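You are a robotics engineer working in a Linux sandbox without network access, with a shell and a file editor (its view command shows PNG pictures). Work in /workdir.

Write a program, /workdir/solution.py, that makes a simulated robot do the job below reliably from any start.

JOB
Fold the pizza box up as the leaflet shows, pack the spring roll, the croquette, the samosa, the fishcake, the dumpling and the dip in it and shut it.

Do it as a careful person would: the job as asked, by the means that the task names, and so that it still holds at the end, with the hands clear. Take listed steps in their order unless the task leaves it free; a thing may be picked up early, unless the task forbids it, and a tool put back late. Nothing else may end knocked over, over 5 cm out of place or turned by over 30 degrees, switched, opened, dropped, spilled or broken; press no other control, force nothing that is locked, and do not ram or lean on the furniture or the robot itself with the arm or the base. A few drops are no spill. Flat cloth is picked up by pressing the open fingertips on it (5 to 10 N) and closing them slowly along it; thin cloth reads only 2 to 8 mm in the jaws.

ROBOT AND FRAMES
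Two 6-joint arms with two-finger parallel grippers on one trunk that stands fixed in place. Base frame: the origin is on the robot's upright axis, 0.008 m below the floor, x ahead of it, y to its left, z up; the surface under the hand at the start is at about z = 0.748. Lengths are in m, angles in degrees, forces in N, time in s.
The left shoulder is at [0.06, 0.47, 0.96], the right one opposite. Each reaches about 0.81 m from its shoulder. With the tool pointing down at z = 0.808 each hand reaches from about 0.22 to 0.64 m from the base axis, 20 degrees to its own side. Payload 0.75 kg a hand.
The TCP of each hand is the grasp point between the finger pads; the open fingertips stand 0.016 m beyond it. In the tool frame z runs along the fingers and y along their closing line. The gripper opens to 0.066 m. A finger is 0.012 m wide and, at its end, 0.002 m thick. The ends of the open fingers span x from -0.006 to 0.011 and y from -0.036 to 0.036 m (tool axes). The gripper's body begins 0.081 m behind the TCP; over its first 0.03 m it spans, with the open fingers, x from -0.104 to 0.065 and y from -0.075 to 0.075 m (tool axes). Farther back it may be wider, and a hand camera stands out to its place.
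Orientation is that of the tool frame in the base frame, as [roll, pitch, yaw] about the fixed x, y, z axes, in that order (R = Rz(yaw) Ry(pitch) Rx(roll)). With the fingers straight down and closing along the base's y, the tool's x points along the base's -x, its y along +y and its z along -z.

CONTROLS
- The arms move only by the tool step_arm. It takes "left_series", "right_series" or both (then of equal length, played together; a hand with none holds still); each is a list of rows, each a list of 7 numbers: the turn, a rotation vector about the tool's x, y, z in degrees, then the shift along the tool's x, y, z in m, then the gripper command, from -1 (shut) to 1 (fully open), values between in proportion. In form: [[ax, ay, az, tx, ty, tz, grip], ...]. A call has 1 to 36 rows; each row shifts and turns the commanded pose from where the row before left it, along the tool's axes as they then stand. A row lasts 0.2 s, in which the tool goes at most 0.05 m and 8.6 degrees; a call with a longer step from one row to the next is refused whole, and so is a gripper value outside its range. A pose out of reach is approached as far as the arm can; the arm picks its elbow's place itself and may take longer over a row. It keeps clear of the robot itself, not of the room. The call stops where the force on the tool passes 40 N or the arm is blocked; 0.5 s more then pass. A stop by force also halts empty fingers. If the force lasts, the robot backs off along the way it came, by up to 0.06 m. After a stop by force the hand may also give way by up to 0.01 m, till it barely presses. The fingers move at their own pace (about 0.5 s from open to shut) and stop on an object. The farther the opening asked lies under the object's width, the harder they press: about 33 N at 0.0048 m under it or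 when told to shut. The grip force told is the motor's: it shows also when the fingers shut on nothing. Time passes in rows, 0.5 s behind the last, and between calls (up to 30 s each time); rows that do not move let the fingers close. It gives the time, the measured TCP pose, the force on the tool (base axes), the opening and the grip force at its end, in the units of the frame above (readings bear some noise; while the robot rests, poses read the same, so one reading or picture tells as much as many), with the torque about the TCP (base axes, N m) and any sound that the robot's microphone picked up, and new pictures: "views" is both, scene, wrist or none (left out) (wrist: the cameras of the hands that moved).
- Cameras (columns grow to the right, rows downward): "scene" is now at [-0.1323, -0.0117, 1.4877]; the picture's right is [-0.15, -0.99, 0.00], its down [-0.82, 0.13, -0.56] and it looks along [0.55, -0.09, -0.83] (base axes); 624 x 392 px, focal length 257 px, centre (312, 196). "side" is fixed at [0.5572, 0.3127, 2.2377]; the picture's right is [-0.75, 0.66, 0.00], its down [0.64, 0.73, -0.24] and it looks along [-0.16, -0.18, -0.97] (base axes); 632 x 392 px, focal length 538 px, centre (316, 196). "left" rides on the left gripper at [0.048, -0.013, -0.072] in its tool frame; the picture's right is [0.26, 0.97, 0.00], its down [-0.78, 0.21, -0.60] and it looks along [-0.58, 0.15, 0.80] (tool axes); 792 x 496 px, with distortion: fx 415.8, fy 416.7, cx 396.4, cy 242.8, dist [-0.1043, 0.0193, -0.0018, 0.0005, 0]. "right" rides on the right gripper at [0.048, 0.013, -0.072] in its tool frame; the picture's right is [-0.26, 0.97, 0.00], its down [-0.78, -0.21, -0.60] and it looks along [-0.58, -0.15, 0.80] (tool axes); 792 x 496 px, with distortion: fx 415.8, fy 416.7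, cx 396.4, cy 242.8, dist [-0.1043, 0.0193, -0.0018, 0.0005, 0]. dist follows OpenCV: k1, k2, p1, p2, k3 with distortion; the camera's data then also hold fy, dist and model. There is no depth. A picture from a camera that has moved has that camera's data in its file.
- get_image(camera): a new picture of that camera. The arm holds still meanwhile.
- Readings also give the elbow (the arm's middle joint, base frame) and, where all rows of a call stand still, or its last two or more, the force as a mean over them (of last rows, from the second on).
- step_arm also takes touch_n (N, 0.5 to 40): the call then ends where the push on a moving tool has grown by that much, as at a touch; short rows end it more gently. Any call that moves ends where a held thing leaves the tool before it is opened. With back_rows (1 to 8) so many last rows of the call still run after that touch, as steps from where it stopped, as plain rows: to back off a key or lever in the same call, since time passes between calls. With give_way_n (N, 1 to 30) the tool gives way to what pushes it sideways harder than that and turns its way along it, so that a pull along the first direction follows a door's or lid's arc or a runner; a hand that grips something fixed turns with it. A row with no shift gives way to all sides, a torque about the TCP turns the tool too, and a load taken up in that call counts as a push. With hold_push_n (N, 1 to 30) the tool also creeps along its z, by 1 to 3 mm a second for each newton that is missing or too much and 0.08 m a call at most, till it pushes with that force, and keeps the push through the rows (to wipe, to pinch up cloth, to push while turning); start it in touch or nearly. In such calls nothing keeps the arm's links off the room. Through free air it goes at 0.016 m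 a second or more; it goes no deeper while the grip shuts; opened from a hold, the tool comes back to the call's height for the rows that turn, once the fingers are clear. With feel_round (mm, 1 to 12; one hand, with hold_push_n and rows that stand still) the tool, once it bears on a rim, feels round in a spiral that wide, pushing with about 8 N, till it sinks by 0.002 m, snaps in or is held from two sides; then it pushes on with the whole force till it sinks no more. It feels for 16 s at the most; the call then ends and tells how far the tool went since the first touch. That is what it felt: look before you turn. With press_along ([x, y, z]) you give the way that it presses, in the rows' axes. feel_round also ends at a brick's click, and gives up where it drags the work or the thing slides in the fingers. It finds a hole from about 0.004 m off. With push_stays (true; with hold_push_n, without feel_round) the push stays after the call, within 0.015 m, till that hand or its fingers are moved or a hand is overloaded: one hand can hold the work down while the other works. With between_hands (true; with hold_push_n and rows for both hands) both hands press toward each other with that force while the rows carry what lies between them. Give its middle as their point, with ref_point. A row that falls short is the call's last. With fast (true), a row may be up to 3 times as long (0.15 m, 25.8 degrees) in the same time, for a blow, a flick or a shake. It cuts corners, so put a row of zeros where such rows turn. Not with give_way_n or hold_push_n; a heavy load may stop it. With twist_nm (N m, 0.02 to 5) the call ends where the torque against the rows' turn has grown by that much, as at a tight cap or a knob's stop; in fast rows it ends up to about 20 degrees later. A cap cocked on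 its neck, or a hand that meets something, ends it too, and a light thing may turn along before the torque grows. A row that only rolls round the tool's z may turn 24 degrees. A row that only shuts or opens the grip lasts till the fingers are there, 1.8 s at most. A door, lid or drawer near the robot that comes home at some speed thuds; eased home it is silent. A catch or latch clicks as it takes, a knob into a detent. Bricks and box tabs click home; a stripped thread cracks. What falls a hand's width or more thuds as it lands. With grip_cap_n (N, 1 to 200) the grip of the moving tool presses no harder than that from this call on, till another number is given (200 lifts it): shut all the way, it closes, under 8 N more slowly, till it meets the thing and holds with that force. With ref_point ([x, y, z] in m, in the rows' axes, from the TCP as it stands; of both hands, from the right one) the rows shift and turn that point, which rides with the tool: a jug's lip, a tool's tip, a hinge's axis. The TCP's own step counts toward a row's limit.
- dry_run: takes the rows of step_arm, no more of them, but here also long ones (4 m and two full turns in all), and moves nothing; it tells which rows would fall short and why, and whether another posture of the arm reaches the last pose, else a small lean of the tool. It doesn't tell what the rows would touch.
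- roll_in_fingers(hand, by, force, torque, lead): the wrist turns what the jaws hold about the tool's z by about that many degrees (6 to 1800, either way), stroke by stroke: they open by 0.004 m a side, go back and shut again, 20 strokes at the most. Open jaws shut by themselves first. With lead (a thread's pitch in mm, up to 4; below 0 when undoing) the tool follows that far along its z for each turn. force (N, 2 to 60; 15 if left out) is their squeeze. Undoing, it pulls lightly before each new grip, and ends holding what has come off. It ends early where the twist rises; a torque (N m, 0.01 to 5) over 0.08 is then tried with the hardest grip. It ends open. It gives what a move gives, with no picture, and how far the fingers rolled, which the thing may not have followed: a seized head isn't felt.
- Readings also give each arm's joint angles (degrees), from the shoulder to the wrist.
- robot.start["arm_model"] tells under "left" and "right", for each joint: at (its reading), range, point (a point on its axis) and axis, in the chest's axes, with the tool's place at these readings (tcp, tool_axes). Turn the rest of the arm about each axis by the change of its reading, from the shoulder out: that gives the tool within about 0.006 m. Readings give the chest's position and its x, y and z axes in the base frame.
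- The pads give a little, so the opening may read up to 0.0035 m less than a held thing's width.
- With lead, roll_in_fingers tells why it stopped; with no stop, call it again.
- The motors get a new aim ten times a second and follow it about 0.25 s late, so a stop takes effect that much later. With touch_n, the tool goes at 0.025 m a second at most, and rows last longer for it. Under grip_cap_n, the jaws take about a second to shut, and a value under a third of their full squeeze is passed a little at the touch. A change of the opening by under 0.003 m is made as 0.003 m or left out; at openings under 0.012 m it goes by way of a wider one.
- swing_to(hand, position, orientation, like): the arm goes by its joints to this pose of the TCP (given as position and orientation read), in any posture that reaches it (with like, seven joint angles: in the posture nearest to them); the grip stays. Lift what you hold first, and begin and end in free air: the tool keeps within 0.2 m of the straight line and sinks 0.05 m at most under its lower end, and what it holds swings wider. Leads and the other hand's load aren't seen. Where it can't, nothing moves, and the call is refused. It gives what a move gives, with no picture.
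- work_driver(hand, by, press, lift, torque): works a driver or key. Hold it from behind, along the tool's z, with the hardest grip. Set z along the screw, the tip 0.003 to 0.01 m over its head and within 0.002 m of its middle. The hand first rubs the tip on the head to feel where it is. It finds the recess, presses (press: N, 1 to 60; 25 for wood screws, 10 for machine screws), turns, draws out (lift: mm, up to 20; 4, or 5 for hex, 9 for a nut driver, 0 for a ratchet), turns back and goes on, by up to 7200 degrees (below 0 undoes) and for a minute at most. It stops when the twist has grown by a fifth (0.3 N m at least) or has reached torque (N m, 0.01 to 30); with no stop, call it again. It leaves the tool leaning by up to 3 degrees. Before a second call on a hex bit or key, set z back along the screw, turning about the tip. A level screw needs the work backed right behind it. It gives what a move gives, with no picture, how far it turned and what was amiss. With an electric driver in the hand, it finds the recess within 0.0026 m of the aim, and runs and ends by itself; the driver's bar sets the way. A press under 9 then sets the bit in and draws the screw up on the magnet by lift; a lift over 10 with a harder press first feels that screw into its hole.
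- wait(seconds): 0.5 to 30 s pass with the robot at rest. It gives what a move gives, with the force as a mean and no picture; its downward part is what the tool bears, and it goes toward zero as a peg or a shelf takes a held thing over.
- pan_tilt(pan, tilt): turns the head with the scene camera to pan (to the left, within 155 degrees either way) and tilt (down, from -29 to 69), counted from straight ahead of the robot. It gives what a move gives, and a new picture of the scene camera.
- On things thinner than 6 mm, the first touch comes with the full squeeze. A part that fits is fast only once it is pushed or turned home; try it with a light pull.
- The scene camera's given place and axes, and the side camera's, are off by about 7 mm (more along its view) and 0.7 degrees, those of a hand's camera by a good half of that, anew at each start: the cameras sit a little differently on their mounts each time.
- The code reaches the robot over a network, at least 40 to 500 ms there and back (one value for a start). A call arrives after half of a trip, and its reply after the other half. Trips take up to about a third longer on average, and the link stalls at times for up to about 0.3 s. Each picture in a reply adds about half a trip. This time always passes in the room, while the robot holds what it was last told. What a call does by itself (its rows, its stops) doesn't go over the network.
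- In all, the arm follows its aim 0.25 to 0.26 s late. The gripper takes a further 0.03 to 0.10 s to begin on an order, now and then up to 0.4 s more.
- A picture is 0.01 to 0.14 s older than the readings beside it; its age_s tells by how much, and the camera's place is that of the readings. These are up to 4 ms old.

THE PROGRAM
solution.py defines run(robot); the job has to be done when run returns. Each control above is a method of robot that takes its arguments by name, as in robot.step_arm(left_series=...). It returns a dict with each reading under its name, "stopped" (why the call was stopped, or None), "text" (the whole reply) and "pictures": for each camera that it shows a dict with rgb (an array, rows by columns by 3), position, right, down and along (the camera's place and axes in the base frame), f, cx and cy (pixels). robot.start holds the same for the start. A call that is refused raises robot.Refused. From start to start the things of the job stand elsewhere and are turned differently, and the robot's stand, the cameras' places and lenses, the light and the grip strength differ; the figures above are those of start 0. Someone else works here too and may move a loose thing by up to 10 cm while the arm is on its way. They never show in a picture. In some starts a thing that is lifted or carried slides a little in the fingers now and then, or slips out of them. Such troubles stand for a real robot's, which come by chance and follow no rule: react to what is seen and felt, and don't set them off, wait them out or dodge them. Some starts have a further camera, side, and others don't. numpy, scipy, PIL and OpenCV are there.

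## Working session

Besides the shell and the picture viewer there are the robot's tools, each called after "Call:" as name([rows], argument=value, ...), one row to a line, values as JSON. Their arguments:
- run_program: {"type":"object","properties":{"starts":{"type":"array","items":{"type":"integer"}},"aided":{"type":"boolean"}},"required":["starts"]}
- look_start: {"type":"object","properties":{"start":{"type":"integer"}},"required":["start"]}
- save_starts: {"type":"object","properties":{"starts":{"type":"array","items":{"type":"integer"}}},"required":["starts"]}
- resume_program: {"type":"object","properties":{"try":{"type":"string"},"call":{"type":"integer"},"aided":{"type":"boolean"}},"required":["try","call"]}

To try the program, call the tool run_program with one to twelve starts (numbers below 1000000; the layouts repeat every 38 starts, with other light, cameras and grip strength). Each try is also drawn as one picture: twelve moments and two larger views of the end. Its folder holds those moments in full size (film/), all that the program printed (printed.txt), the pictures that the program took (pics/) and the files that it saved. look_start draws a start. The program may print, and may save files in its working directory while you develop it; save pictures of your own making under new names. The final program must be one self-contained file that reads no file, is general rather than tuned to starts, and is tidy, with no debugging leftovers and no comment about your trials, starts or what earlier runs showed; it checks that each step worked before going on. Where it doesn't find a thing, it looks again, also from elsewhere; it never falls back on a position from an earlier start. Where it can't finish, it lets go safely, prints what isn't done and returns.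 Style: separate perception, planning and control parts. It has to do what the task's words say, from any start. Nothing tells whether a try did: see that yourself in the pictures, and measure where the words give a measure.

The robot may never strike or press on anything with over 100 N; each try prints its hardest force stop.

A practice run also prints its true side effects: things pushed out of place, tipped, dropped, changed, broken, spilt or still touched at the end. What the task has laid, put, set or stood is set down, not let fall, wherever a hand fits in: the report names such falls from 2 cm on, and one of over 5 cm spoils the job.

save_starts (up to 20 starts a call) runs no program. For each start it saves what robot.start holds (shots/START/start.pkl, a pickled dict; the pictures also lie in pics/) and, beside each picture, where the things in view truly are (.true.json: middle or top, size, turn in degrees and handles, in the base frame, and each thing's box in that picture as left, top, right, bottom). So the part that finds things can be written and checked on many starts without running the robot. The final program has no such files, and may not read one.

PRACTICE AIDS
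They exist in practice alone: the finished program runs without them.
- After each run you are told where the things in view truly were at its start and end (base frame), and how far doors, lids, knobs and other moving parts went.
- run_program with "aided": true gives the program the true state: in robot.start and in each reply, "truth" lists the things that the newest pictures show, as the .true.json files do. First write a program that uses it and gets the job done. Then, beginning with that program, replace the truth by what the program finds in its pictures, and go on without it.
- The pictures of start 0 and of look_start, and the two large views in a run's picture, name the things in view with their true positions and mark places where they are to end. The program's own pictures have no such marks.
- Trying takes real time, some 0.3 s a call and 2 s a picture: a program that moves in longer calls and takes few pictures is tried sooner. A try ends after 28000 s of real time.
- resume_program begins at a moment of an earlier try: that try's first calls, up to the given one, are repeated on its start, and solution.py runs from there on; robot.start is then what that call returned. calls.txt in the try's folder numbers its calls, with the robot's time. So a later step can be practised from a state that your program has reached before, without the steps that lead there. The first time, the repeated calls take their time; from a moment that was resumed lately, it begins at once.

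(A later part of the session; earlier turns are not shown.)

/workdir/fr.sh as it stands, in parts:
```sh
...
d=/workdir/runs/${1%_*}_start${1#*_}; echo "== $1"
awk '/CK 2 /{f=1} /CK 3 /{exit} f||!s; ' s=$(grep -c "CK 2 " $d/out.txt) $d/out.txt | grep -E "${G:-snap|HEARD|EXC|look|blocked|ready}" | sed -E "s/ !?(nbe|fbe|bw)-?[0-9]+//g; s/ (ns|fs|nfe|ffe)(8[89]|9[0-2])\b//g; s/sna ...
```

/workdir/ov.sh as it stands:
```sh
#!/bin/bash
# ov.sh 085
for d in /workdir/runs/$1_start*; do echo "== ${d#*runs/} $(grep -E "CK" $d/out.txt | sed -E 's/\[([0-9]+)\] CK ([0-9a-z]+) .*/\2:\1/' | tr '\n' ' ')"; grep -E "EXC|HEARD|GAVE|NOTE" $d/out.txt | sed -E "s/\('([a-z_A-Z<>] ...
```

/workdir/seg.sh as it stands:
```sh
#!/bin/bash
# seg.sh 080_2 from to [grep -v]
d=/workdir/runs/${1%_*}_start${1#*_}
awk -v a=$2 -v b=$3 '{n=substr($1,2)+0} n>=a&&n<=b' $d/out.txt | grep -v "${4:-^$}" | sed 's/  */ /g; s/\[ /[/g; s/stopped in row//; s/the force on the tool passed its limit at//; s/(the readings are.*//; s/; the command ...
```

```bash
cd /workdir; ./ov.sh 086 0; awk '/CK 13 /{f=1} f' runs/086_start52/out.txt | sed -E "s/ !?(nbe|fbe|fw|wt|iw)-?[0-9]+//g; s/ (ns|fs|nfe|ffe)(8[89]|9[0-2])\b//g" | head -34 | cut -c1-130; W=120 ./seg.sh 086_52 0 3000 | awk '/CK 4 /{f=1} /CK 6 /{exit} f' | grep -v ready | sed -E "s/ !?(nbe|fbe|fw|wt|iw)-?[0-9]+//g"
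```

```text
== 086_start42 0:62 1:429 2:557 end:2101 
== 086_start44 0:61 1:425 2:538 end:1882 
== 086_start48 0:62 1:433 2:591 end:2017 
== 086_start50 0:62 1:470 2:609 3:779 4:861 5:904 6:924 7:946 8:974 9:1026 10:1049 11:1099 12:1135 13:1161 14:1246 end:1246 
== 086_start51 0:62 1:447 2:572 3:770 4:849 5:891 6:910 7:931 8:985 9:1040 10:1094 11:1115 12:1139 13:1163 14:1250 end:1250 
== 086_start52 0:61 1:366 2:490 3:1100 4:1184 5:1227 6:1247 7:1270 8:1297 9:1323 10:1347 11:1375 12:1401 13:1425 end:2440 
== 086_start59 0:62 1:449 2:581 end:1337 
== 086_start63 0:62 1:452 2:618 3:703 4:764 5:809 6:828 7:849 8:880 9:909 10:954 11:978 12:1003 13:1025 14:1130 end:1130 
== 086_start65 0:63 1:469 2:669 end:2285 
== 086_start75 0:60 1:395 2:515 3:601 4:668 5:729 6:752 7:814 8:838 9:885 10:942 11:971 12:996 13:1021 14:1108 end:1108 
[1425] CK 13 t=2228 real=2824
[1432] look 88 box 338 162 y-0.3 err -4 2 0 -0.3 t0
[1432] ready l[0,0] r[0,0]
[1441] snap 342 160 739 y0 t0 bw51 l10 F1,0,1 g0.0
[1445] snap 342 159 739 y0 t0 bw70 F3,1,-3 g0.0
[1448] snap 342 159 742 y0 t2 bw75 F-3,1,1 g15.5
[1451] snap 342 158 739 y0 t0 bw88 F-3,0,3 g32.3
[1454] snap 342 158 739 y0 t0 bw89 F-4,0,3 g49.5
[1457] snap 342 158 739 y0 t0 bw88 l12 F-3,0,3 g66.0
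[1460] snap 342 158 739 y0 t0 bw91 l24 F2,3,-3 g66.0
[1463] snap 342 158 739 y-1 t0 bw91 l62 lf76 F-1,2,-2 g66.0
[1464] pusher lag 3
[1471] look 89 box 336 160 y-0.2 err -6 2 0 0.8 t0 l=65/64
[1475] snap 342 158 739 y-1 t0 bw91 l64 lf76 fwg92 F-3,-4,-1 g62.0
[1478] snap 342 158 739 y-1 t0 bw91 l69 lf76 F4,8,-1 g62.0
[1481] snap 343 161 739 y0 t0 bw88 l75 lf87 F3,5,0 g36.3
[1484] snap 344 161 739 y0 t0 bw86 l82 lf91 F0,-3,13 g30.7
[1487] snap 344 161 739 y0 t0 bw86 l82 lf88 F-2,-7,5 g33.7
[1490] snap 344 161 739 y0 t0 bw90 l80 lf73 F5,10,-1 g59.4
[1497] snap 343 160 739 y0 t0 bw90 l87 lf36 F-2,0,5 g60.1
[1508] look 90 box 337 161 y0.0 err -6 1 0 0.0 t0 bw=52/55 l=57/56 !lf=90/56
[1513] look 91 box 338 159 y-0.2 err -5 -1 0 -0.2 t0 !bw=48/55 !lf=90/56
[1513] ready l[0,0] r[0,0]
[1522] snap 343 160 739 y0 t0 bw55 F-2,-1,3 g0.0
[1526] snap 343 155 739 y0 t0 bw65 F3,1,-4 g0.0
[1529] snap 343 154 739 y0 t0 bw80 F-1,0,1 g15.8
[1532] snap 343 154 739 y0 t0 bw79 F-2,0,1 g32.7
[1535] snap 343 154 739 y0 t0 bw71 F-2,0,2 g49.8
[1538] snap 343 154 739 y0 t0 bw64 l56 F-2,0,3 g65.7
[1541] snap 343 154 739 y0 t0 bw88 F3,2,-4 g66.0
[1544] snap 343 154 739 y-1 t0 bw90 l66 lf56 F0,2,-3 g65.7
[1545] pusher lag 1
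[1552] look 92 box 342 149 y-0.3 err -1 -5 0 0.7 t0 l=75/72 !lf=90/56
[1557] snap 343 154 739 y-1 t0 bw86 l72 lf56 fwg92 F-2,-3,0 g61.7
[1184] CK 4 t=1784 real=2318
[1190] look 74 box 399 221 y-1.1 err -4 5 0 0.9 t0
[1195] blocked settle 4 3
[1201] snap 402 216 742 y-2 t2 l11 lf-7 ns92 fwg159 F5,0,0 g8.3
[1208] look 75 box 398 219 y-1.4 err -4 2 0 0.6 t0 bw=34 l=7/7 fwg=87/92
[1213] look 76 box 398 222 y-1.3 err -4 5 0 0.7 t0
[1220] snap 401 217 739 y-2 t0 l11 lf-6 nwg163 F-5,-3,0 g6.6
[1227] look 77 box 398 221 y-1.3 err -3 4 0 0.7 t0 bw=32 l=8/7 nwg=94/94
[1227] CK 5 t=1907 real=2523
[1232] look 78 box 398 222 y-1.0 err -3 5 0 1.0 t0
[1240] snap 401 217 739 y-2 t0 l8 lf127 nwg94 fwg92 F-4,2,2 g1.7
[1247] look 79 box 398 220 y-1.4 err -3 3 0 0.6 t0 bw=31 l=10/7 lf=76/76
```

```bash
cd /workdir; wc -l src/*.py; cat src/a_geom.py src/b_model.py
```

```text
   168 src/a_geom.py
   250 src/b_model.py
   524 src/c_see.py
   515 src/d_plan.py
   102 src/d_zfood.py
   208 src/e_arm.py
   230 src/f_bench.py
   210 src/g_fold.py
    76 src/h_lid.py
   119 src/i_food.py
    94 src/j_shut.py
    36 src/y_run.py
    97 src/z_dev.py
  2629 total
"""Folds a flat pizza box blank, packs six foods in it and shuts it.

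The parts, in this order: geometry, models of the robot and the things,
perception, planning, and control (one arm, then the job).
"""

import re
from collections import namedtuple
from contextlib import suppress
from functools import cache, cached_property, partial
from itertools import combinations, product

import cv2
import numpy as np
from scipy.ndimage import distance_transform_edt, label, map_coordinates
from scipy.optimize import least_squares
from scipy.signal import fftconvolve
from scipy.sparse.csgraph import shortest_path
from scipy.spatial import ConvexHull
from scipy.spatial.distance import cdist
from scipy.spatial.transform import Rotation


class Setback(Exception):
    """Something could not be found, planned or done."""


# ===========================================================================
# Geometry (metres and degrees; poses are 4 x 4 matrices or stacks of them)
# ===========================================================================

X, Y, Z = np.eye(3)
SAME = np.eye(4)


def unit(v):
    v = np.asarray(v, float)
    return v / np.maximum(np.linalg.norm(v, axis=-1, keepdims=True), 1e-12)


def shift(x=0.0, y=0.0, z=0.0):
    pose = np.tile(SAME, np.broadcast(x, y, z).shape + (1, 1))
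    pose[..., 0, 3], pose[..., 1, 3], pose[..., 2, 3] = x, y, z
    return pose


def turn(axis, degrees):
    x, y, z = axis
    cross = np.array([[0, -z, y, 0], [z, 0, -x, 0], [-y, x, 0, 0], [0, 0, 0, 0]])
    angle = np.radians(np.asarray(degrees, float))[..., None, None]
    return SAME + np.sin(angle) * cross + (1 - np.cos(angle)) * (cross @ cross)


def flat_pose(x, y, z, yaw):
    return shift(x, y, z) @ turn(Z, yaw)


def step_pose(step):
    """Pose from a rotation vector and a shift."""
    pose = shift(*step[3:])
    pose[:3, :3] = cv2.Rodrigues(np.radians(step[:3]))[0]
    return pose


def step_of(pose):
    return np.r_[Rotation.from_matrix(pose[:3, :3]).as_rotvec(degrees=True), pose[:3, 3]]


def axes(z, x):
    """Orientation with the given z axis whose x axis lies nearest to the given one."""
    z = unit(z)
    x = unit(x - z * np.dot(x, z))
    pose = SAME.copy()
    pose[:3, :3] = np.column_stack([x, np.cross(z, x), z])
    return pose


def inverse(pose):
    return np.linalg.inv(pose)


def place(pose):
    return pose[..., :3, 3]


def yaw_of(pose):
    return np.degrees(np.arctan2(pose[..., 1, 0], pose[..., 0, 0]))


def apply(pose, points):
    """Takes rows of points from a frame to its parent."""
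    return np.asarray(points, float) @ pose[..., :3, :3].swapaxes(-1, -2) + pose[..., None, :3, 3]


def between(start, end, metres, degrees):
    """Poses after start up to end, no farther apart than the given shift and turn."""
    step = step_of(inverse(start) @ end)
    count = int(np.ceil(max(np.linalg.norm(step[3:]) / metres, np.linalg.norm(step[:3]) / degrees, 1)))
    return [start @ step_pose(step * (i + 1) / count) for i in range(count)]


def is_near(pose, other, metres=0.02, degrees=8):
    return len(between(pose, other, metres, degrees)) == 1


def rectangle(x, y):
    return np.array([(x, -y), (x, y), (-x, y), (-x, -y)])


def circle(radius, corners=12):
    angles = np.arange(corners) * 2 * np.pi / corners
    return radius * np.column_stack([np.cos(angles), np.sin(angles)])


def at_height(outline, z):
    return np.column_stack([outline, np.full(len(outline), z)])


def rim_of(outline, spacing):
    """Points along the sides of an anticlockwise outline, and the outward direction at each."""
    points, outward = [], []
    corners = at_height(outline, 0)
    for a, b in zip(corners, np.roll(corners, -1, 0)):
        count = int(np.linalg.norm(b - a) / spacing)
        points += [a + (b - a) * (i + 0.5) / count for i in range(count)]
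        outward += [np.cross(unit(b - a), Z)] * count
    return np.reshape(points, (-1, 3)), np.reshape(outward, (-1, 3))


class Solid:
    """A convex body, given by the planes of its faces."""

    def __init__(self, planes):
        self.planes = planes

    @classmethod
    def prism(cls, outline, low, high):
        hull = ConvexHull(np.vstack([at_height(outline, low), at_height(outline, high)]))
        return cls(np.unique(hull.equations.round(7) + 0.0, axis=0))

    def at(self, frame):
        return Solid(self.planes @ inverse(frame))

    def heights(self, points):
        """How far the points lie above each face; the first axis counts the faces."""
        flat = self.planes[:, :3] @ points.reshape(-1, 3).T + self.planes[:, 3:]
        return flat.reshape(-1, *points.shape[:-1])

    def distance(self, points):
        return self.heights(points).max(0)

    def hit(self, origin, rays):
        """How far along each unit ray from the origin the body is met."""
        closing = -self.planes[:, :3] @ rays.T
        closing[abs(closing) < 1e-12] = 1e-12
        crossing = self.heights(origin[None]) / closing
        enters = np.where(closing > 0, crossing, 0).max(0)
        leaves = np.where(closing < 0, crossing, np.inf).min(0)
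        return np.where((enters < leaves) & (leaves > 0), enters, np.inf)


def depth_behind(solids, origin, points):
    """How far behind each point the line of sight first meets a solid; negative where the point is hidden."""
    ranges = np.linalg.norm(points - origin, axis=1)
    rays = (points - origin) / ranges[:, None]
    return np.min([solid.hit(origin, rays) for solid in solids], axis=0) - ranges


# ===========================================================================
# Model: the robot
# ===========================================================================
# Hand poses are those of the point midway between the fingertips, with the tool's axes.

HANDS = ("left", "right")
OTHER = {"left": "right", "right": "left"}
SIGN = {"left": 1, "right": -1, "near": -1, "far": 1}
SHOULDER = {side: np.array([0.06, 0.47 * SIGN[side], 0.96]) for side in HANDS}
UPPER_ARM, FOREARM = np.array([0.0595, 0, 0.3]), 0.3
CROOK = np.degrees(np.arctan2(UPPER_ARM[0], UPPER_ARM[2]))
TIP = shift(0.0027, 0, 0.016)  # the fingertips in the tool frame
WRIST_TO_TIP = shift(z=0.1997) @ TIP
FULL_GAP = 0.066
DOWN = turn(Y, 180)
JOINT_LOW = np.array([-170, -100, CROOK + 12, -170, 10, -174])  # short of the stops and of singular postures
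JOINT_HIGH = np.array([170, 69.5, 172, 170, 125, 174])
JOINT_STOPS = np.array([174.5, 69.8, 177, 174.5, 125.7, 174.5])
CAMERA_MOUNT = {side: shift(0.0457, -0.0127 * SIGN[side], -0.0885)
                @ axes((-0.5767, 0.1527 * SIGN[side], 0.8026), np.array([0.2559 * SIGN[side], 0.9667, 0]))
                for side in HANDS}

# Balls (x, y, z, radius) that fill the hand; those of a finger ride on its jaw.
FINGER_BALLS = np.array([(0, 0.001, -0.003, 0.003), (0, 0.002, -0.015, 0.006)] + [
    (s * x, y, z, r) for s in (1, -1)
    for x, y, z, r in ((0.007, 0.005, -0.03, 0.007), (0.011, 0.01, -0.046, 0.009), (0.015, 0.015, -0.066, 0.013))])
HAND_BALLS = np.vstack([
    FINGER_BALLS, FINGER_BALLS * [1, -1, 1, 1],
    [(x, s * y, z, 0.014) for x in (-0.012, 0.012) for s in (1, -1) for y, z in ((0.025, -0.1), (0.064, -0.108))],
    [(0.051, 0.012, -0.101, 0.013), (0.051, -0.012, -0.101, 0.013), (-0.092, 0, -0.136, 0.03),
     (-0.02, 0, -0.136, 0.033), (0, 0, -0.175, 0.043), (0, 0, -0.216, 0.04)]])
BALL_JAW = np.r_[np.repeat([0.5, -0.5], len(FINGER_BALLS)), np.zeros(len(HAND_BALLS) - 2 * len(FINGER_BALLS))]
LINK_SHARES = np.linspace(0, 1, 7)[1:, None]
BALL_RADII = np.r_[HAND_BALLS[:, 3], np.full(2 * len(LINK_SHARES), 0.042)]

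PLATFORM = Solid.prism([(-0.18, 0.77), (0.18, 0.77), (0.18, 0.809), (0.179, 0.81), (-0.18, 0.81)], -0.62, 0.62).at(turn(X, 90))
ROBOT_BODY = [PLATFORM] + [Solid.prism(circle(radius, 8) + SHOULDER[side][:2], 0.8, top)
                           for side in HANDS for radius, top in ((0.105, 0.9), (0.06, 1.0))]


def arm_chain(side, q):
    """Elbow, wrist and hand pose at the joint angles q."""
    q = np.moveaxis(q, -1, 0)
    elbow = shift(*SHOULDER[side]) @ turn(Z, q[0]) @ turn(Y, q[1]) @ shift(*UPPER_ARM)
    wrist = elbow @ turn(Y, q[2]) @ shift(z=FOREARM)
    return place(elbow), place(wrist), wrist @ turn(Z, q[3]) @ turn(Y, q[4]) @ turn(Z, q[5]) @ WRIST_TO_TIP


def forward(side, q):
    return arm_chain(side, q)[2]


def joints_for(side, hand):
    """Elbow-up joint angles for a hand pose; beyond its reach the elbow comes out overstretched."""
    x, y, z = np.moveaxis(place(hand @ inverse(WRIST_TO_TIP)) - SHOULDER[side], -1, 0)
    upper = np.linalg.norm(UPPER_ARM)
    cosine = (x * x + y * y + z * z - upper ** 2 - FOREARM ** 2) / (2 * upper * FOREARM)
    bend = np.arccos(np.clip(cosine, -1, 1)) - np.arccosh(np.maximum(cosine, 1))
    lean = np.arctan2(np.hypot(x, y), z) - np.arctan2(FOREARM * np.sin(bend), upper + FOREARM * np.cos(bend))
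    waist, lean, bend = np.degrees([np.arctan2(y, x), lean, bend])
    m = turn(Y, -lean - bend) @ turn(Z, -waist) @ hand
    wrist = np.degrees([np.arctan2(m[..., 1, 2], m[..., 0, 2]), np.arccos(np.clip(m[..., 2, 2], -1, 1)),
                        np.arctan2(m[..., 2, 1], -m[..., 2, 0])])
    return np.stack([waist, lean - CROOK, bend + CROOK, *wrist], -1)


def hand_balls(hand, gap):
    return apply(hand, HAND_BALLS[:, :3] + np.multiply.outer(gap, BALL_JAW)[..., None] * Y)


def arm_balls(side, q, gap):
    """Middles of the balls of BALL_RADII: hand, forearm and upper arm."""
    elbow, wrist, hand = arm_chain(side, q)
    links = [a[..., None, :] + LINK_SHARES * (b - a)[..., None, :] for a, b in ((wrist, elbow), (elbow, SHOULDER[side]))]
    return np.concatenate([hand_balls(hand, gap), *links], -2)


def read_joints(reply, side):
    """Joint angles that go with the hand pose which the motors report."""
    roll, pitch, yaw = reply[f"{side}_orientation"]
    return joints_for(side, flat_pose(*reply[f"{side}_position"], yaw) @ turn(Y, pitch) @ turn(X, roll) @ TIP)


# ===========================================================================
# Model: the box
# ===========================================================================
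# The box frame lies in the middle of the floor panel, half way through the card, with y
# toward the lid and x away from the robot. Outlines are given as on the flat blank.

CARD = 0.003
HALF_WIDTH, HALF_LENGTH, WALL_HEIGHT = 0.1015, 0.1067, 0.0514
Panel = namedtuple("Panel", "parent crease width outline solid")


def box_panels():
    panels = {}

    def add(name, parent, crease, outward, outline):
        outline = np.array(outline)[ConvexHull(outline).vertices]
        panels[name] = Panel(parent, shift(*crease) @ axes(Z, outward), ((outline - crease) @ outward[:2]).max(),
                             outline, Solid.prism(outline, -CARD / 2, CARD / 2))

    def across(name, parent, outward, inner, outer):
        add(name, parent, (0, inner[1]), outward, [(s * x, y) for x, y in (inner, outer) for s in (1, -1)])

    across("floor", None, Y, (HALF_WIDTH, -HALF_LENGTH), (HALF_WIDTH, HALF_LENGTH))
    across("front wall", "floor", -Y, (0.103, -HALF_LENGTH), (0.103, -0.1578))
    across("wall top", "front wall", -Y, (0.103, -0.1578), (0.0985, -0.1644))
    across("inner wall", "wall top", -Y, (0.0985, -0.1644), (0.0965, -0.2127))
    across("back wall", "floor", Y, (0.102, HALF_LENGTH), (0.102, 0.158))
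    across("lid", "back wall", Y, (0.0965, 0.158), (0.0965, 0.36))
    across("lid flap", "lid", Y, (0.093, 0.36), (0.083, 0.403))
    for name in "near", "far":
        s = np.array([SIGN[name], 1])
        add(f"{name} tab", "inner wall", s * (0.056, -0.2127), -Y,
            s * [(0.038, -0.2127), (0.041, -0.2155), (0.072, -0.2155), (0.075, -0.2127)])
        add(f"{name} side", "floor", s * (HALF_WIDTH, 0), s[0] * X,
            s * [(HALF_WIDTH, -0.1032), (0.1529, -0.1032), (0.1529, 0.1032), (HALF_WIDTH, 0.1032)])
        for end, e in ("front", s * (1, -1)), ("back", s):
            add(f"{name} {end} ear", f"{name} side", e * (0.1285, 0.1032), e[1] * Y,
                e * [(0.1055, 0.1032), (0.1515, 0.1032), (0.1515, 0.1415), (0.142, 0.1612), (0.1055, 0.1612)])
        add(f"{name} wing", "lid", s * (0.0965, 0.273), s[0] * X,
            s * [(0.0965, 0.163), (0.113, 0.1695), (0.122, 0.178), (0.132, 0.193), (0.141, 0.21),
                 (0.141, 0.337), (0.0965, 0.3535)])
    return panels


PANELS = box_panels()
SIDES = ("near side", "far side")
EARS = ("near front ear", "far front ear", "near back ear", "far back ear")
FRONT = ("front wall", "wall top", "inner wall")
BACK = ("back wall", "lid")
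LID = (*BACK, "lid flap")
WINGS = ("far wing", "near wing")


def carried_by(names):
    """The named panels and all that hang on them."""
    found = set(names)
    for name, panel in PANELS.items():
        if panel.parent in found:
            found.add(name)
    return found


class Box:
    """Where the box is and how far each panel is folded at its crease."""

    def __init__(self, frame, angles=None):
        self.frame = frame
        self.angles = dict.fromkeys(PANELS, 0.0) | (angles or {})

    def folded(self, angles):
        return Box(self.frame, self.angles | angles)

    def placed(self, frame):
        return Box(frame, self.angles)

    def crease(self, name, angle):
        """Frame in the middle of a crease: x runs out along the panel when folded by the angle, z is its inner face."""
        panel = PANELS[name]
        return self.panel_frame(panel.parent) @ panel.crease @ turn(-Y, angle)

    def panel_frame(self, name):
        """Takes a panel's points from the flat blank to the base frame."""
        if name == "floor":
            return self.frame
        return self.crease(name, self.angles[name]) @ inverse(PANELS[name].crease)

    @cached_property
    def frames(self):
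        return np.stack(np.broadcast_arrays(*[self.panel_frame(name) for name in PANELS]), -3)

    @cached_property
    def solids(self):
        return [panel.solid.at(frame) for panel, frame in zip(PANELS.values(), self.frames)]


# ===========================================================================
# Model: the other things (frames on the surface that they stand on)
# ===========================================================================

BOARD_OUTLINE, BOARD_HEIGHT = rectangle(0.095, 0.155), 0.01
BOARD = Solid.prism(BOARD_OUTLINE, -0.05, BOARD_HEIGHT)

# The leaflet is a tent. Its frame lies in the middle of the printed face's foot, with x into the tent.
LEAFLET = Solid.prism([(0, 0), (0.193, 0), (0.0965, 0.265)], -0.21, 0.21).at(turn(X, 90))
LEAFLET_FACE = turn(Y, 20) @ axes(-X, -Y)
LEAFLET_PICTURES = [rectangle(0.0358, 0.0358) + (0.0998, 0.0493),
                    np.array([(-0.0903, 0.0135), (-0.0447, 0.0505), (-0.0443, 0.0675), (-0.108, 0.0935),
                              (-0.154, 0.058), (-0.1545, 0.0405)]),
                    np.array([(0.153, 0.1265), (0.1875, 0.1515), (0.138, 0.1705), (0.1015, 0.1455)])]


# A food's outline and height, the share of its height where it is widest, its colour (red over blue and over green,
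# as logarithms, against the table's), the turn after which it looks the same, the turn from one good grip to the next,
# the jaws' gap in such a grip, and its place in the box.
Food = namedtuple("Food", "outline height widest tint period grip_step gap slot")


def rounded_bar(length, width):
    ends = circle(width / 2) @ turn(Z, 15)[:2, :2] * (0.6, 1.035)
    return ends + np.sign(ends) * (length / 2 - 0.29 * width, 0)


def rounded_triangle(radius):
    return circle(radius, 9)[:, ::-1] * np.tile([[1], [0.67], [0.67]], (3, 1))


FOODS = {
    "spring roll": Food(rounded_bar(0.085, 0.027), 0.024, 0.5, (0.8, 0.31), 180, 180, 0.023, (-0.052, 0.035)),
    "croquette": Food(rounded_bar(0.056, 0.029), 0.026, 0.5, (1.0, 0.43), 180, 180, 0.028, (0.052, 0.02)),
    "samosa": Food(rounded_triangle(0.0305), 0.02, 0.5, (0.8, 0.24), 120, 60, 0.048, (0.004, 0.056)),
    "fishcake": Food(circle(0.0245), 0.018, 0.5, (0.8, 0.34), 1, 30, 0.046, (0.0, -0.004)),
    "dumpling": Food(circle(0.0225), 0.026, 0.45, (0.04, 0.0), 1, 30, 0.036, (0.038, -0.046)),
    "dip": Food(circle(0.0225), 0.031, 1.0, (-0.12, 0.0), 1, 30, 0.038, (-0.038, -0.046)),
}
FOOD_SOLIDS = {name: Solid.prism(food.outline, -0.02, food.height) for name, food in FOODS.items()}


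class World:
    """What is known of the things on the table."""

    def __init__(self, box, board, leaflet):
        self.box, self.board, self.leaflet = box, board, leaflet
        self.foods = {}  # frames by name
        self.table_map = None

    @property
    def table_height(self):
        return self.board[2, 3]

    def solids(self):
        return self.box.solids + [FOOD_SOLIDS[name].at(frame) for name, frame in self.foods.items()]

    def in_box(self, frame):
        return all(abs(place(inverse(self.box.frame) @ frame)[:2]) < HALF_WIDTH)

    def on_surface(self, frame):
        """The frame brought to the height of what lies under it."""
        on_board = all(abs(place(inverse(self.board) @ frame)[:2]) < BOARD_OUTLINE.max(0))
        return shift(z=self.table_height + (BOARD_HEIGHT if on_board else CARD * self.in_box(frame)) - frame[2, 3]) @ frame

    def update_box(self, box):
        """What lies in the box has moved with it."""
        motion = box.frame @ inverse(self.box.frame)
        self.foods |= {name: motion @ frame for name, frame in self.foods.items() if self.in_box(frame)}
        self.box = box
```

```bash
cd /workdir; cat src/e_arm.py src/f_bench.py
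```

```text
# ===========================================================================
# Control: the arms
# ===========================================================================

JOINT_STIFFNESS = np.array([80, 220, 200, 80, 100, 20])  # N m a radian
MOST_ROWS = 36
MOST_TRIM = 3  # degrees
FULL_SQUEEZE = 200  # as a cap, this leaves the jaws all their strength
EMPTY_GAP = 0.0008  # jaws that read less than this hold nothing


class Rig:
    """The robot's arms and cameras, and its newest readings."""

    def __init__(self, robot):
        self.robot, self.reply, self.calibration = robot, robot.start, Calibration()
        self.arms = {side: Arm(self, side) for side in HANDS}
        self.clicks = 0

    def call(self, control, **arguments):
        try:
            reply = getattr(self.robot, control)(**arguments)
        except self.robot.Refused as refusal:
            raise Setback(f"the robot refused {control}: {refusal}") from refusal
        self.clicks += reply.get("heard", "").count("click")
        return reply

    def wait(self, seconds):
        self.reply = self.call("wait", seconds=seconds)

    def views(self, cameras):
        self.wait(0.5)
        return [View(self.reply | self.call("get_image", camera=camera), camera, self.calibration) for camera in cameras]


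class Arm:
    """Moves the true fingertips of one soft arm, allowing for sag, friction and wanted forces."""

    def __init__(self, rig, side):
        self.rig, self.side = rig, side
        self.trim = np.zeros(6)  # what is left of the following error, learnt on the way
        self.heading = np.zeros(6)  # the way each joint last turned, from -1 to 1
        self.force, self.finger = np.zeros(3), 0
        self.gap_asked = FULL_GAP
        self.carrying = False  # whether it matters if a thing leaves the jaws
        self.goal = self.read()  # joint angles as they should read
        self.command = forward(side, self.goal + self.give(self.goal)[0]) @ inverse(TIP)
        if np.linalg.norm(step_of(DOWN @ self.command)[:3]) < 3:
            self.command[:3, :3] = DOWN[:3, :3]

    def read(self):
        return read_joints(self.rig.reply, self.side)

    @property
    def offsets(self):
        return self.rig.calibration.offsets[self.side]

    @property
    def joints(self):
        return self.goal + self.offsets

    @property
    def aim(self):
        return forward(self.side, self.joints)

    @property
    def hand(self):
        return forward(self.side, self.read() + self.offsets)

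    @property
    def gap(self):
        return self.rig.reply[f"{self.side}_finger_gap"]

    @property
    def balls(self):
        return arm_balls(self.side, self.joints, self.gap)

    def fingertip(self, finger):
        return place(self.hand @ shift(y=finger * self.gap / 2))

    def finger_toward(self, direction):
        return np.sign(self.aim[:3, 1] @ direction)

    def give(self, q):
        """Lead that each joint needs against the arm's weight, and against its friction."""
        elbow, wrist, hand = arm_chain(self.side, q)
        load = (8.7 * elbow + 8.9 * wrist + 2.9 * place(hand) - 20.5 * SHOULDER[self.side]) @ turn(Z, q[0])[:3, 0]
        return np.array([0, 0.4 - 0.24 * load, -0.3, 0, 0, 0]), np.array([0.33, 0.11 * abs(load), 0.42, 0.05, 0.07, 0.3])

    def rows_to(self, q):
        """Rows that bring the read joint angles to q while the fingertips exert the present force."""
        self.heading = np.clip(self.heading + (q - self.goal) / 0.25, -1, 1)
        self.goal = q
        sag, friction = self.give(q)
        lead = friction * self.heading
        if self.force.any():
            points = place(forward(self.side, q + np.eye(7, 6) / 100) @ shift(y=self.finger * self.gap / 2))
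            push = np.degrees((points[:6] - points[6]) @ self.force / np.radians(0.01) / JOINT_STIFFNESS)
            lead = push + np.where(lead * push < 0, lead * np.exp(-(push / friction) ** 2), lead)
        rows, ahead = [], np.minimum(q + sag + lead + self.trim, JOINT_STOPS)
        for pose in between(self.command, forward(self.side, ahead) @ inverse(TIP), 0.049, 8.5):
            rows.append([*step_of(inverse(self.command) @ pose).tolist(), 2 * self.gap_asked / FULL_GAP - 1])
            self.command = pose
        return rows

    def follow(self, path, gap=None, squeeze=None, push=None, finger=None):
        """Goes through true joint angles.

        The jaws go to the gap with the squeeze (N) at most. The push (N, base axes) is built up on the way,
        at the finger on that side of the tool's y axis or, with 0, at both. What is left out stays as it was.
        """
        self.gap_asked = self.gap_asked if gap is None else float(np.clip(gap, 0, FULL_GAP))
        self.finger = self.finger if finger is None else finger
        options = {} if squeeze is None else {"grip_cap_n": float(squeeze)}
        steps = list(zip(path, np.linspace(self.force, self.force if push is None else push, len(path) + 1)[1:]))
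        while steps:
            rows, sources = [], []
            for i, (q, self.force) in enumerate(steps):
                rows += self.rows_to(q - self.offsets)
                sources += [i] * (len(rows) - len(sources))
                if len(rows) > MOST_ROWS - 4:
                    break
            self.rig.reply = reply = self.rig.call("step_arm", **{f"{self.side}_series": rows}, **options)
            trouble = reply["stopped"]
            if not trouble:
                steps = steps[sources[-1] + 1:]
                continue
            self.take_stock()
            if self.carrying or "left the tool" not in trouble:
                self.force = np.zeros(3)
                raise Setback(f"the {self.side} arm was {trouble}")
            steps = steps[sources[min(int(re.search(r"row (\d+)", trouble)[1]), len(rows)) - 1]:]

    def take_stock(self):
        """At a stop the robot commands the pose that it measures, from which the shoulder then sags."""
        self.goal = self.read()
        self.command = forward(self.side, self.goal + self.give(self.goal)[0] * (0, 0.68, 0, 0, 0, 0)) @ inverse(TIP)
        self.trim = np.zeros(6)

    def take_bearings(self):
        """Learns the following error in free air. One that is too large for sag means that a command was cut short."""
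        self.trim += self.goal - self.read()
        if abs(self.trim).max() > MOST_TRIM:
            sag, friction = self.give(self.read())
            self.command = forward(self.side, self.read() + sag + friction * self.heading) @ inverse(TIP)
            self.trim = np.zeros(6)

    def move(self, *poses, metres=0.02, degrees=5, **options):
        """Goes straight from pose to pose, by at most the given metres and degrees a row."""
        steps = [step for pair in zip((self.aim, *poses), poses) for step in between(*pair, metres, degrees)]
        path = joints_for(self.side, np.array(steps))
        if joint_margin(path - self.offsets).min() < -4:
            raise Setback(f"a pose is out of the {self.side} arm's reach")
        self.follow(path, **options)

    def back_off(self, distance, **options):
        self.move(self.aim @ shift(z=-distance), **options)

    def stay(self, rows=3, **options):
        self.follow([self.joints] * rows, **options)

    @property
    def lag(self):
        return np.linalg.norm(place(self.hand) - place(self.aim))

    def settle(self, within=0.0015):
        """Takes up the following error, unless the hand turns out to rest on something."""
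        trim, first_lag = self.trim, self.lag
        for _ in range(4):
            if self.lag < within:
                return
            lag = self.goal - self.read()
            self.trim = np.clip(self.trim + lag * [0.8, 0.8, 0.8, 0.5, 0.5, 0.5], -MOST_TRIM, MOST_TRIM)
            self.heading = np.clip(self.heading + lag / 0.15, -1, 1)
            self.stay(1)
        if self.lag > max(0.75 * first_lag, 0.003):
            dbg('blocked settle',mm(first_lag),mm(self.lag)) #DBG
            self.trim = trim

    def press(self, push, finger=0):
        """Builds up a push on what the fingertips touch, at the depth where they are found to bear."""
        self.stay(push=0.4 * push, finger=finger)
        short = (self.fingertip(finger) - place(self.aim @ shift(y=finger * self.gap / 2))) @ unit(push)
        self.move(*[shift(*short * unit(push)) @ self.aim] * 3, push=push)
        missing = (push + self.rig.reply[f"{self.side}_wrist_force"]) @ unit(push)
        if missing > 3:
            self.stay(push=push + missing * unit(push))

    def shut(self, squeeze):
        """Closes the jaws till they come to rest."""
        for _ in range(6):
            before = self.gap
            self.stay(4, gap=0, squeeze=squeeze)
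            if self.gap < CARD or self.gap > before - 0.0005:
                return

    def grip_card(self):
        self.shut(FULL_SQUEEZE)
        if not EMPTY_GAP < self.gap < 0.012:
            raise Setback(f"the {self.side} hand missed the card")

    def let_go(self, gap):
        """Stops pushing before the jaws open, so that the fingers neither jump nor drag."""
        if self.force.any():
            self.move(*[shift(z=0.003) @ self.aim] * 2, push=0)
        self.stay(gap=gap)


# ===========================================================================
# Control: looking, travelling, holding and moving the box
# ===========================================================================

class Bench:
    """The robot at the table, with what it knows of the things there."""

    def __init__(self, robot):
        self.rig = Rig(robot)
        self.arms = self.rig.arms
        self.world = self.planner = None
        self.held = None  # the way in which a hand now holds the box still
        self.seen_at = None  # the readings at the last look
        self.doubt = {}  # for the creases that were worked since that look, the ranges in which their angles lie
        self.surveys = 0

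    @property
    def box(self):
        return self.world.box

    def expect(self, angles):
        self.world.box = self.box.folded(angles)

    def survey(self):
        """Finds the things from high up, then calibrates arms and cameras on close views of them."""
        views = self.high_views()
        fingers = {side: match_fingers([view for view in views if view.camera == side]) for side in HANDS}
        for view in views:
            view.hidden = view.robot_mask()
        learn_table_colour(views)
        world = find_things(views, TABLE_GUESS)
        learn_table_colour(views, world)
        world = calibrate(views, fingers, world, (40, 30, 20, 10))
        self.adopt(calibrate(views, fingers, find_things(views, world.table_height), (15, 10, 6)))
        self.adopt(calibrate(views + self.close_views(), fingers, self.world, (30, 15, 8, 5)))
        learn_table_colour(views, self.world)
        self.world.table_map = map_table(views, self.world)
        self.world.foods = find_foods([view for view in views if view.camera != "left"], FOODS, place(self.world.board),
                                      0.16, self.world.table_height + BOARD_HEIGHT)
        surveyed = self.box.frame
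        self.look(self.arms["left"])
        if not is_near(surveyed, self.box.frame, 0.012, 4):
            raise Setback("the blank does not lie where it was first seen")

    def high_views(self):
        """Views over the whole table, each time from somewhat other places."""
        views = []
        for side in reversed(HANDS):
            arm = self.arms[side]
            self.rig.calibration.offsets[side] = np.zeros(6)
            for q in joints_for(side, survey_poses(side, self.surveys)):
                arm.follow(joint_line(arm.joints, q), gap=FULL_GAP)
                views += self.rig.views([side])
        self.surveys += 1
        return views + self.rig.views(["scene"])

    def close_views(self):
        views = []
        targets = [place(self.world.board), *apply(self.box.frame, [(x, y, 0) for x in (-0.07, 0.07) for y in (-0.13, 0.15)])]
        for side, arm in self.arms.items():
            stances = self.planner.viewpoints(side, targets[side == "left":], 0.22)
            for q in sorted(most_varied(stances, [arm.joints], 5), key=lambda q: -q[5] * SIGN[side]):
                self.travel(arm, forward(side, q))
                views += self.rig.views([side])
            self.rest(arm)
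        return views

    def adopt(self, world):
        self.world, self.planner = world, Planner(world, self.rig.calibration)

    def travel(self, arm, pose, gap=None):
        route = self.planner.route(arm.side, arm.joints, joints_for(arm.side, pose), max(arm.gap, gap or 0),
                                   self.arms[OTHER[arm.side]].balls)
        arm.follow(route, gap=gap)
        arm.take_bearings()

    def rest(self, arm):
        pose = self.planner.rest_pose(arm.side)
        if np.linalg.norm(place(pose) - place(arm.aim)) > 0.005:
            self.travel(arm, pose, FULL_GAP)

    def rest_arms(self):
        for arm in self.arms.values() if self.world else ():
            self.rest(arm)

    def look(self, arm, roam=True):
        """Finds the box anew, and the angles of the creases in doubt; if need be, the arm looks from elsewhere."""
        views, stances = self.rig.views([arm.side, OTHER[arm.side], "scene"]), [arm.joints]
        while True:
            try:
                self.world.update_box(track_box(views, self.world, self.doubt))
                self.seen_at, self.doubt = self.rig.reply, {}
                return
            except Setback:
                targets = [place(self.box.crease(name, 0)) for name in self.doubt] or [place(self.box.frame)]
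                fresh = most_varied(self.planner.viewpoints(arm.side, targets, 0.28), stances, 1)
                if not roam or not fresh or len(stances) > 3:
                    raise
            stances += fresh
            self.travel(arm, forward(arm.side, stances[-1]), FULL_GAP)
            views = self.rig.views([arm.side, "scene"]) + [view for view in views if view.camera in HANDS]

    def glance(self, arm):
        """Finds the box's place anew, if that can be done from where the hands are."""
        with suppress(Setback):
            self.world.update_box(track_box(self.rig.views([arm.side, "scene"]), self.world, {}))

    def stand_back(self, arm):
        """Rests the arms and looks. Rough angles from the head camera first let them find their way round the box."""
        self.world.box = search_angles(self.rig.views(["scene"]), self.box, self.doubt)
        self.rest(arm)
        if self.held is None:
            self.rest_arms()
        self.look(arm)

    def let_go(self):
        """Both hands stop pushing, open a little and draw back from whatever they touch; the one that holds goes last."""
        for arm in sorted(self.arms.values(), key=lambda arm: arm.force.any()):
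            with suppress(Setback):
                arm.let_go(arm.gap + 0.02 * (arm.gap > EMPTY_GAP))
                if self.world and place(arm.aim)[2] < self.world.table_height + 0.27:
                    arm.back_off(0.03)
                    arm.back_off(0.04)
        self.held = None

    def hover(self, way):
        """Brings a hand to the start of a way and looks from there; tells whether the box was where it was expected."""
        arm, expected = self.arms[way.side], self.box.frame @ way.keys[0]
        if self.seen_at is not self.rig.reply or not is_near(arm.aim, expected):
            self.travel(arm, expected, way.gap)
            self.look(arm)
            if not is_near(self.box.frame @ way.keys[0], expected):
                return False
            if not is_near(arm.aim, expected):
                self.travel(arm, expected, way.gap)
        return True

    def get_ready(self, task):
        """Brings the box to where the task can be done and the hands to their starts; gives the option chosen."""
        least = EASILY
        for _ in range(6):
            option = self.planner.choose(task, self.held, least)
            if option is None:
                self.move_box([task, *folds_left(self.box)])
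                least = BARELY
                continue
            work, hold = option[0], next((way for way in option if way.press), None)
            if hold is not self.held:
                self.release_hold()
            if hold is None:
                self.rest(self.arms[OTHER[work.side]])
            if (hold is self.held or self.take_hold(hold)) and self.hover(work):
                return option
        raise Setback("the box did not stay where it was needed")

    def take_hold(self, way):
        arm = self.arms[way.side]
        self.rest(self.arms[OTHER[way.side]])
        if not self.hover(way):
            return False
        start, pose = self.box.frame @ way.keys[:2]
        arm.move(start, pose @ shift(z=-0.008), gap=way.gap)
        arm.settle(0.002)
        arm.move(pose, metres=0.004)
        if way.gap < FULL_GAP:
            arm.shut(FULL_SQUEEZE)
        arm.press(-way.press * Z)
        self.held = way
        return True

    def release_hold(self):
        if self.held:
            way, self.held = self.held, None
            arm = self.arms[way.side]
            arm.let_go(way.gap)
            arm.move(arm.aim @ inverse(way.keys[1]) @ way.keys[0])

    def slip_under(self, arm, path, hinge, degrees):
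        """The holding hand tips the box about a line across it, so that the other one gets under an edge that lay flat."""
        holder, axis = self.arms[self.held.side], self.box.frame @ shift(y=hinge)
        level = holder.aim
        arm.move(shift(z=0.008) @ path[0], gap=0, squeeze=10)
        arm.settle()
        holder.stay(2, push=0)
        holder.move(*[axis @ turn(X, degrees) @ inverse(axis) @ level] * 3, metres=0.005, degrees=1.5)
        snap(holder.side,'scene') #DBG
        arm.move(*path, metres=0.005)
        snap(arm.side,'scene') #DBG
        holder.move(level, metres=0.005, degrees=1.5)
        holder.press(-self.held.press * Z)

    def grip_side(self, way, radius):
        """Grips a side from above; where it leans out, the closing jaws stand it up."""
        arm, name = self.arms[way.side], way.pose.args[0]
        outward = self.box.crease(name, self.box.angles[name])[:3, 0] * (1, 1, 0) * (WALL_HEIGHT + radius) / 2
        above, astride = shift(*outward) @ way.pose(self.box, 90, radius, [0.075 - radius, 0])
        arm.move(above, above, gap=0.04 + np.linalg.norm(outward))
        arm.move(astride)
        arm.settle(0.002)
        arm.move(way.pose(self.box, 90, radius), metres=0.005, gap=0, squeeze=15)
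        arm.grip_card()

    def move_box(self, tasks):
        """Slides the box to a place that suits the tasks: by a side if one stands, else by pressing on the blank."""
        self.release_hold()
        sides = standing_sides(self.box)
        way, path = self.planner.find_move(tasks)
        if is_near(path[0], path[-1], 0.006, 2):
            return
        arm = self.arms[way.side]
        self.rest(self.arms[OTHER[way.side]])
        if not self.hover(way):
            return
        self.doubt = {name: (20, 100) for name in sides if self.box.angles["front wall"] < 70}
        if sides:
            self.grip_side(way, 0.025)
        else:
            arm.move(way.pose(self.box, 0.07, 0.012, 0), gap=way.gap)
            arm.move(way.pose(self.box, 0.07, CARD / 2, 0), metres=0.004)
            arm.press(-6 * Z)
        grip = inverse(self.box.frame) @ arm.aim
        arm.move(*path[1:] @ grip, metres=0.01, degrees=2.5)
        self.world.update_box(self.box.placed(path[-1]))
        if sides:
            arm.settle(0.002)
        arm.let_go(max(arm.gap, 0.03))
        arm.move(path[-1] @ way.keys[0])
        self.look(arm)
```

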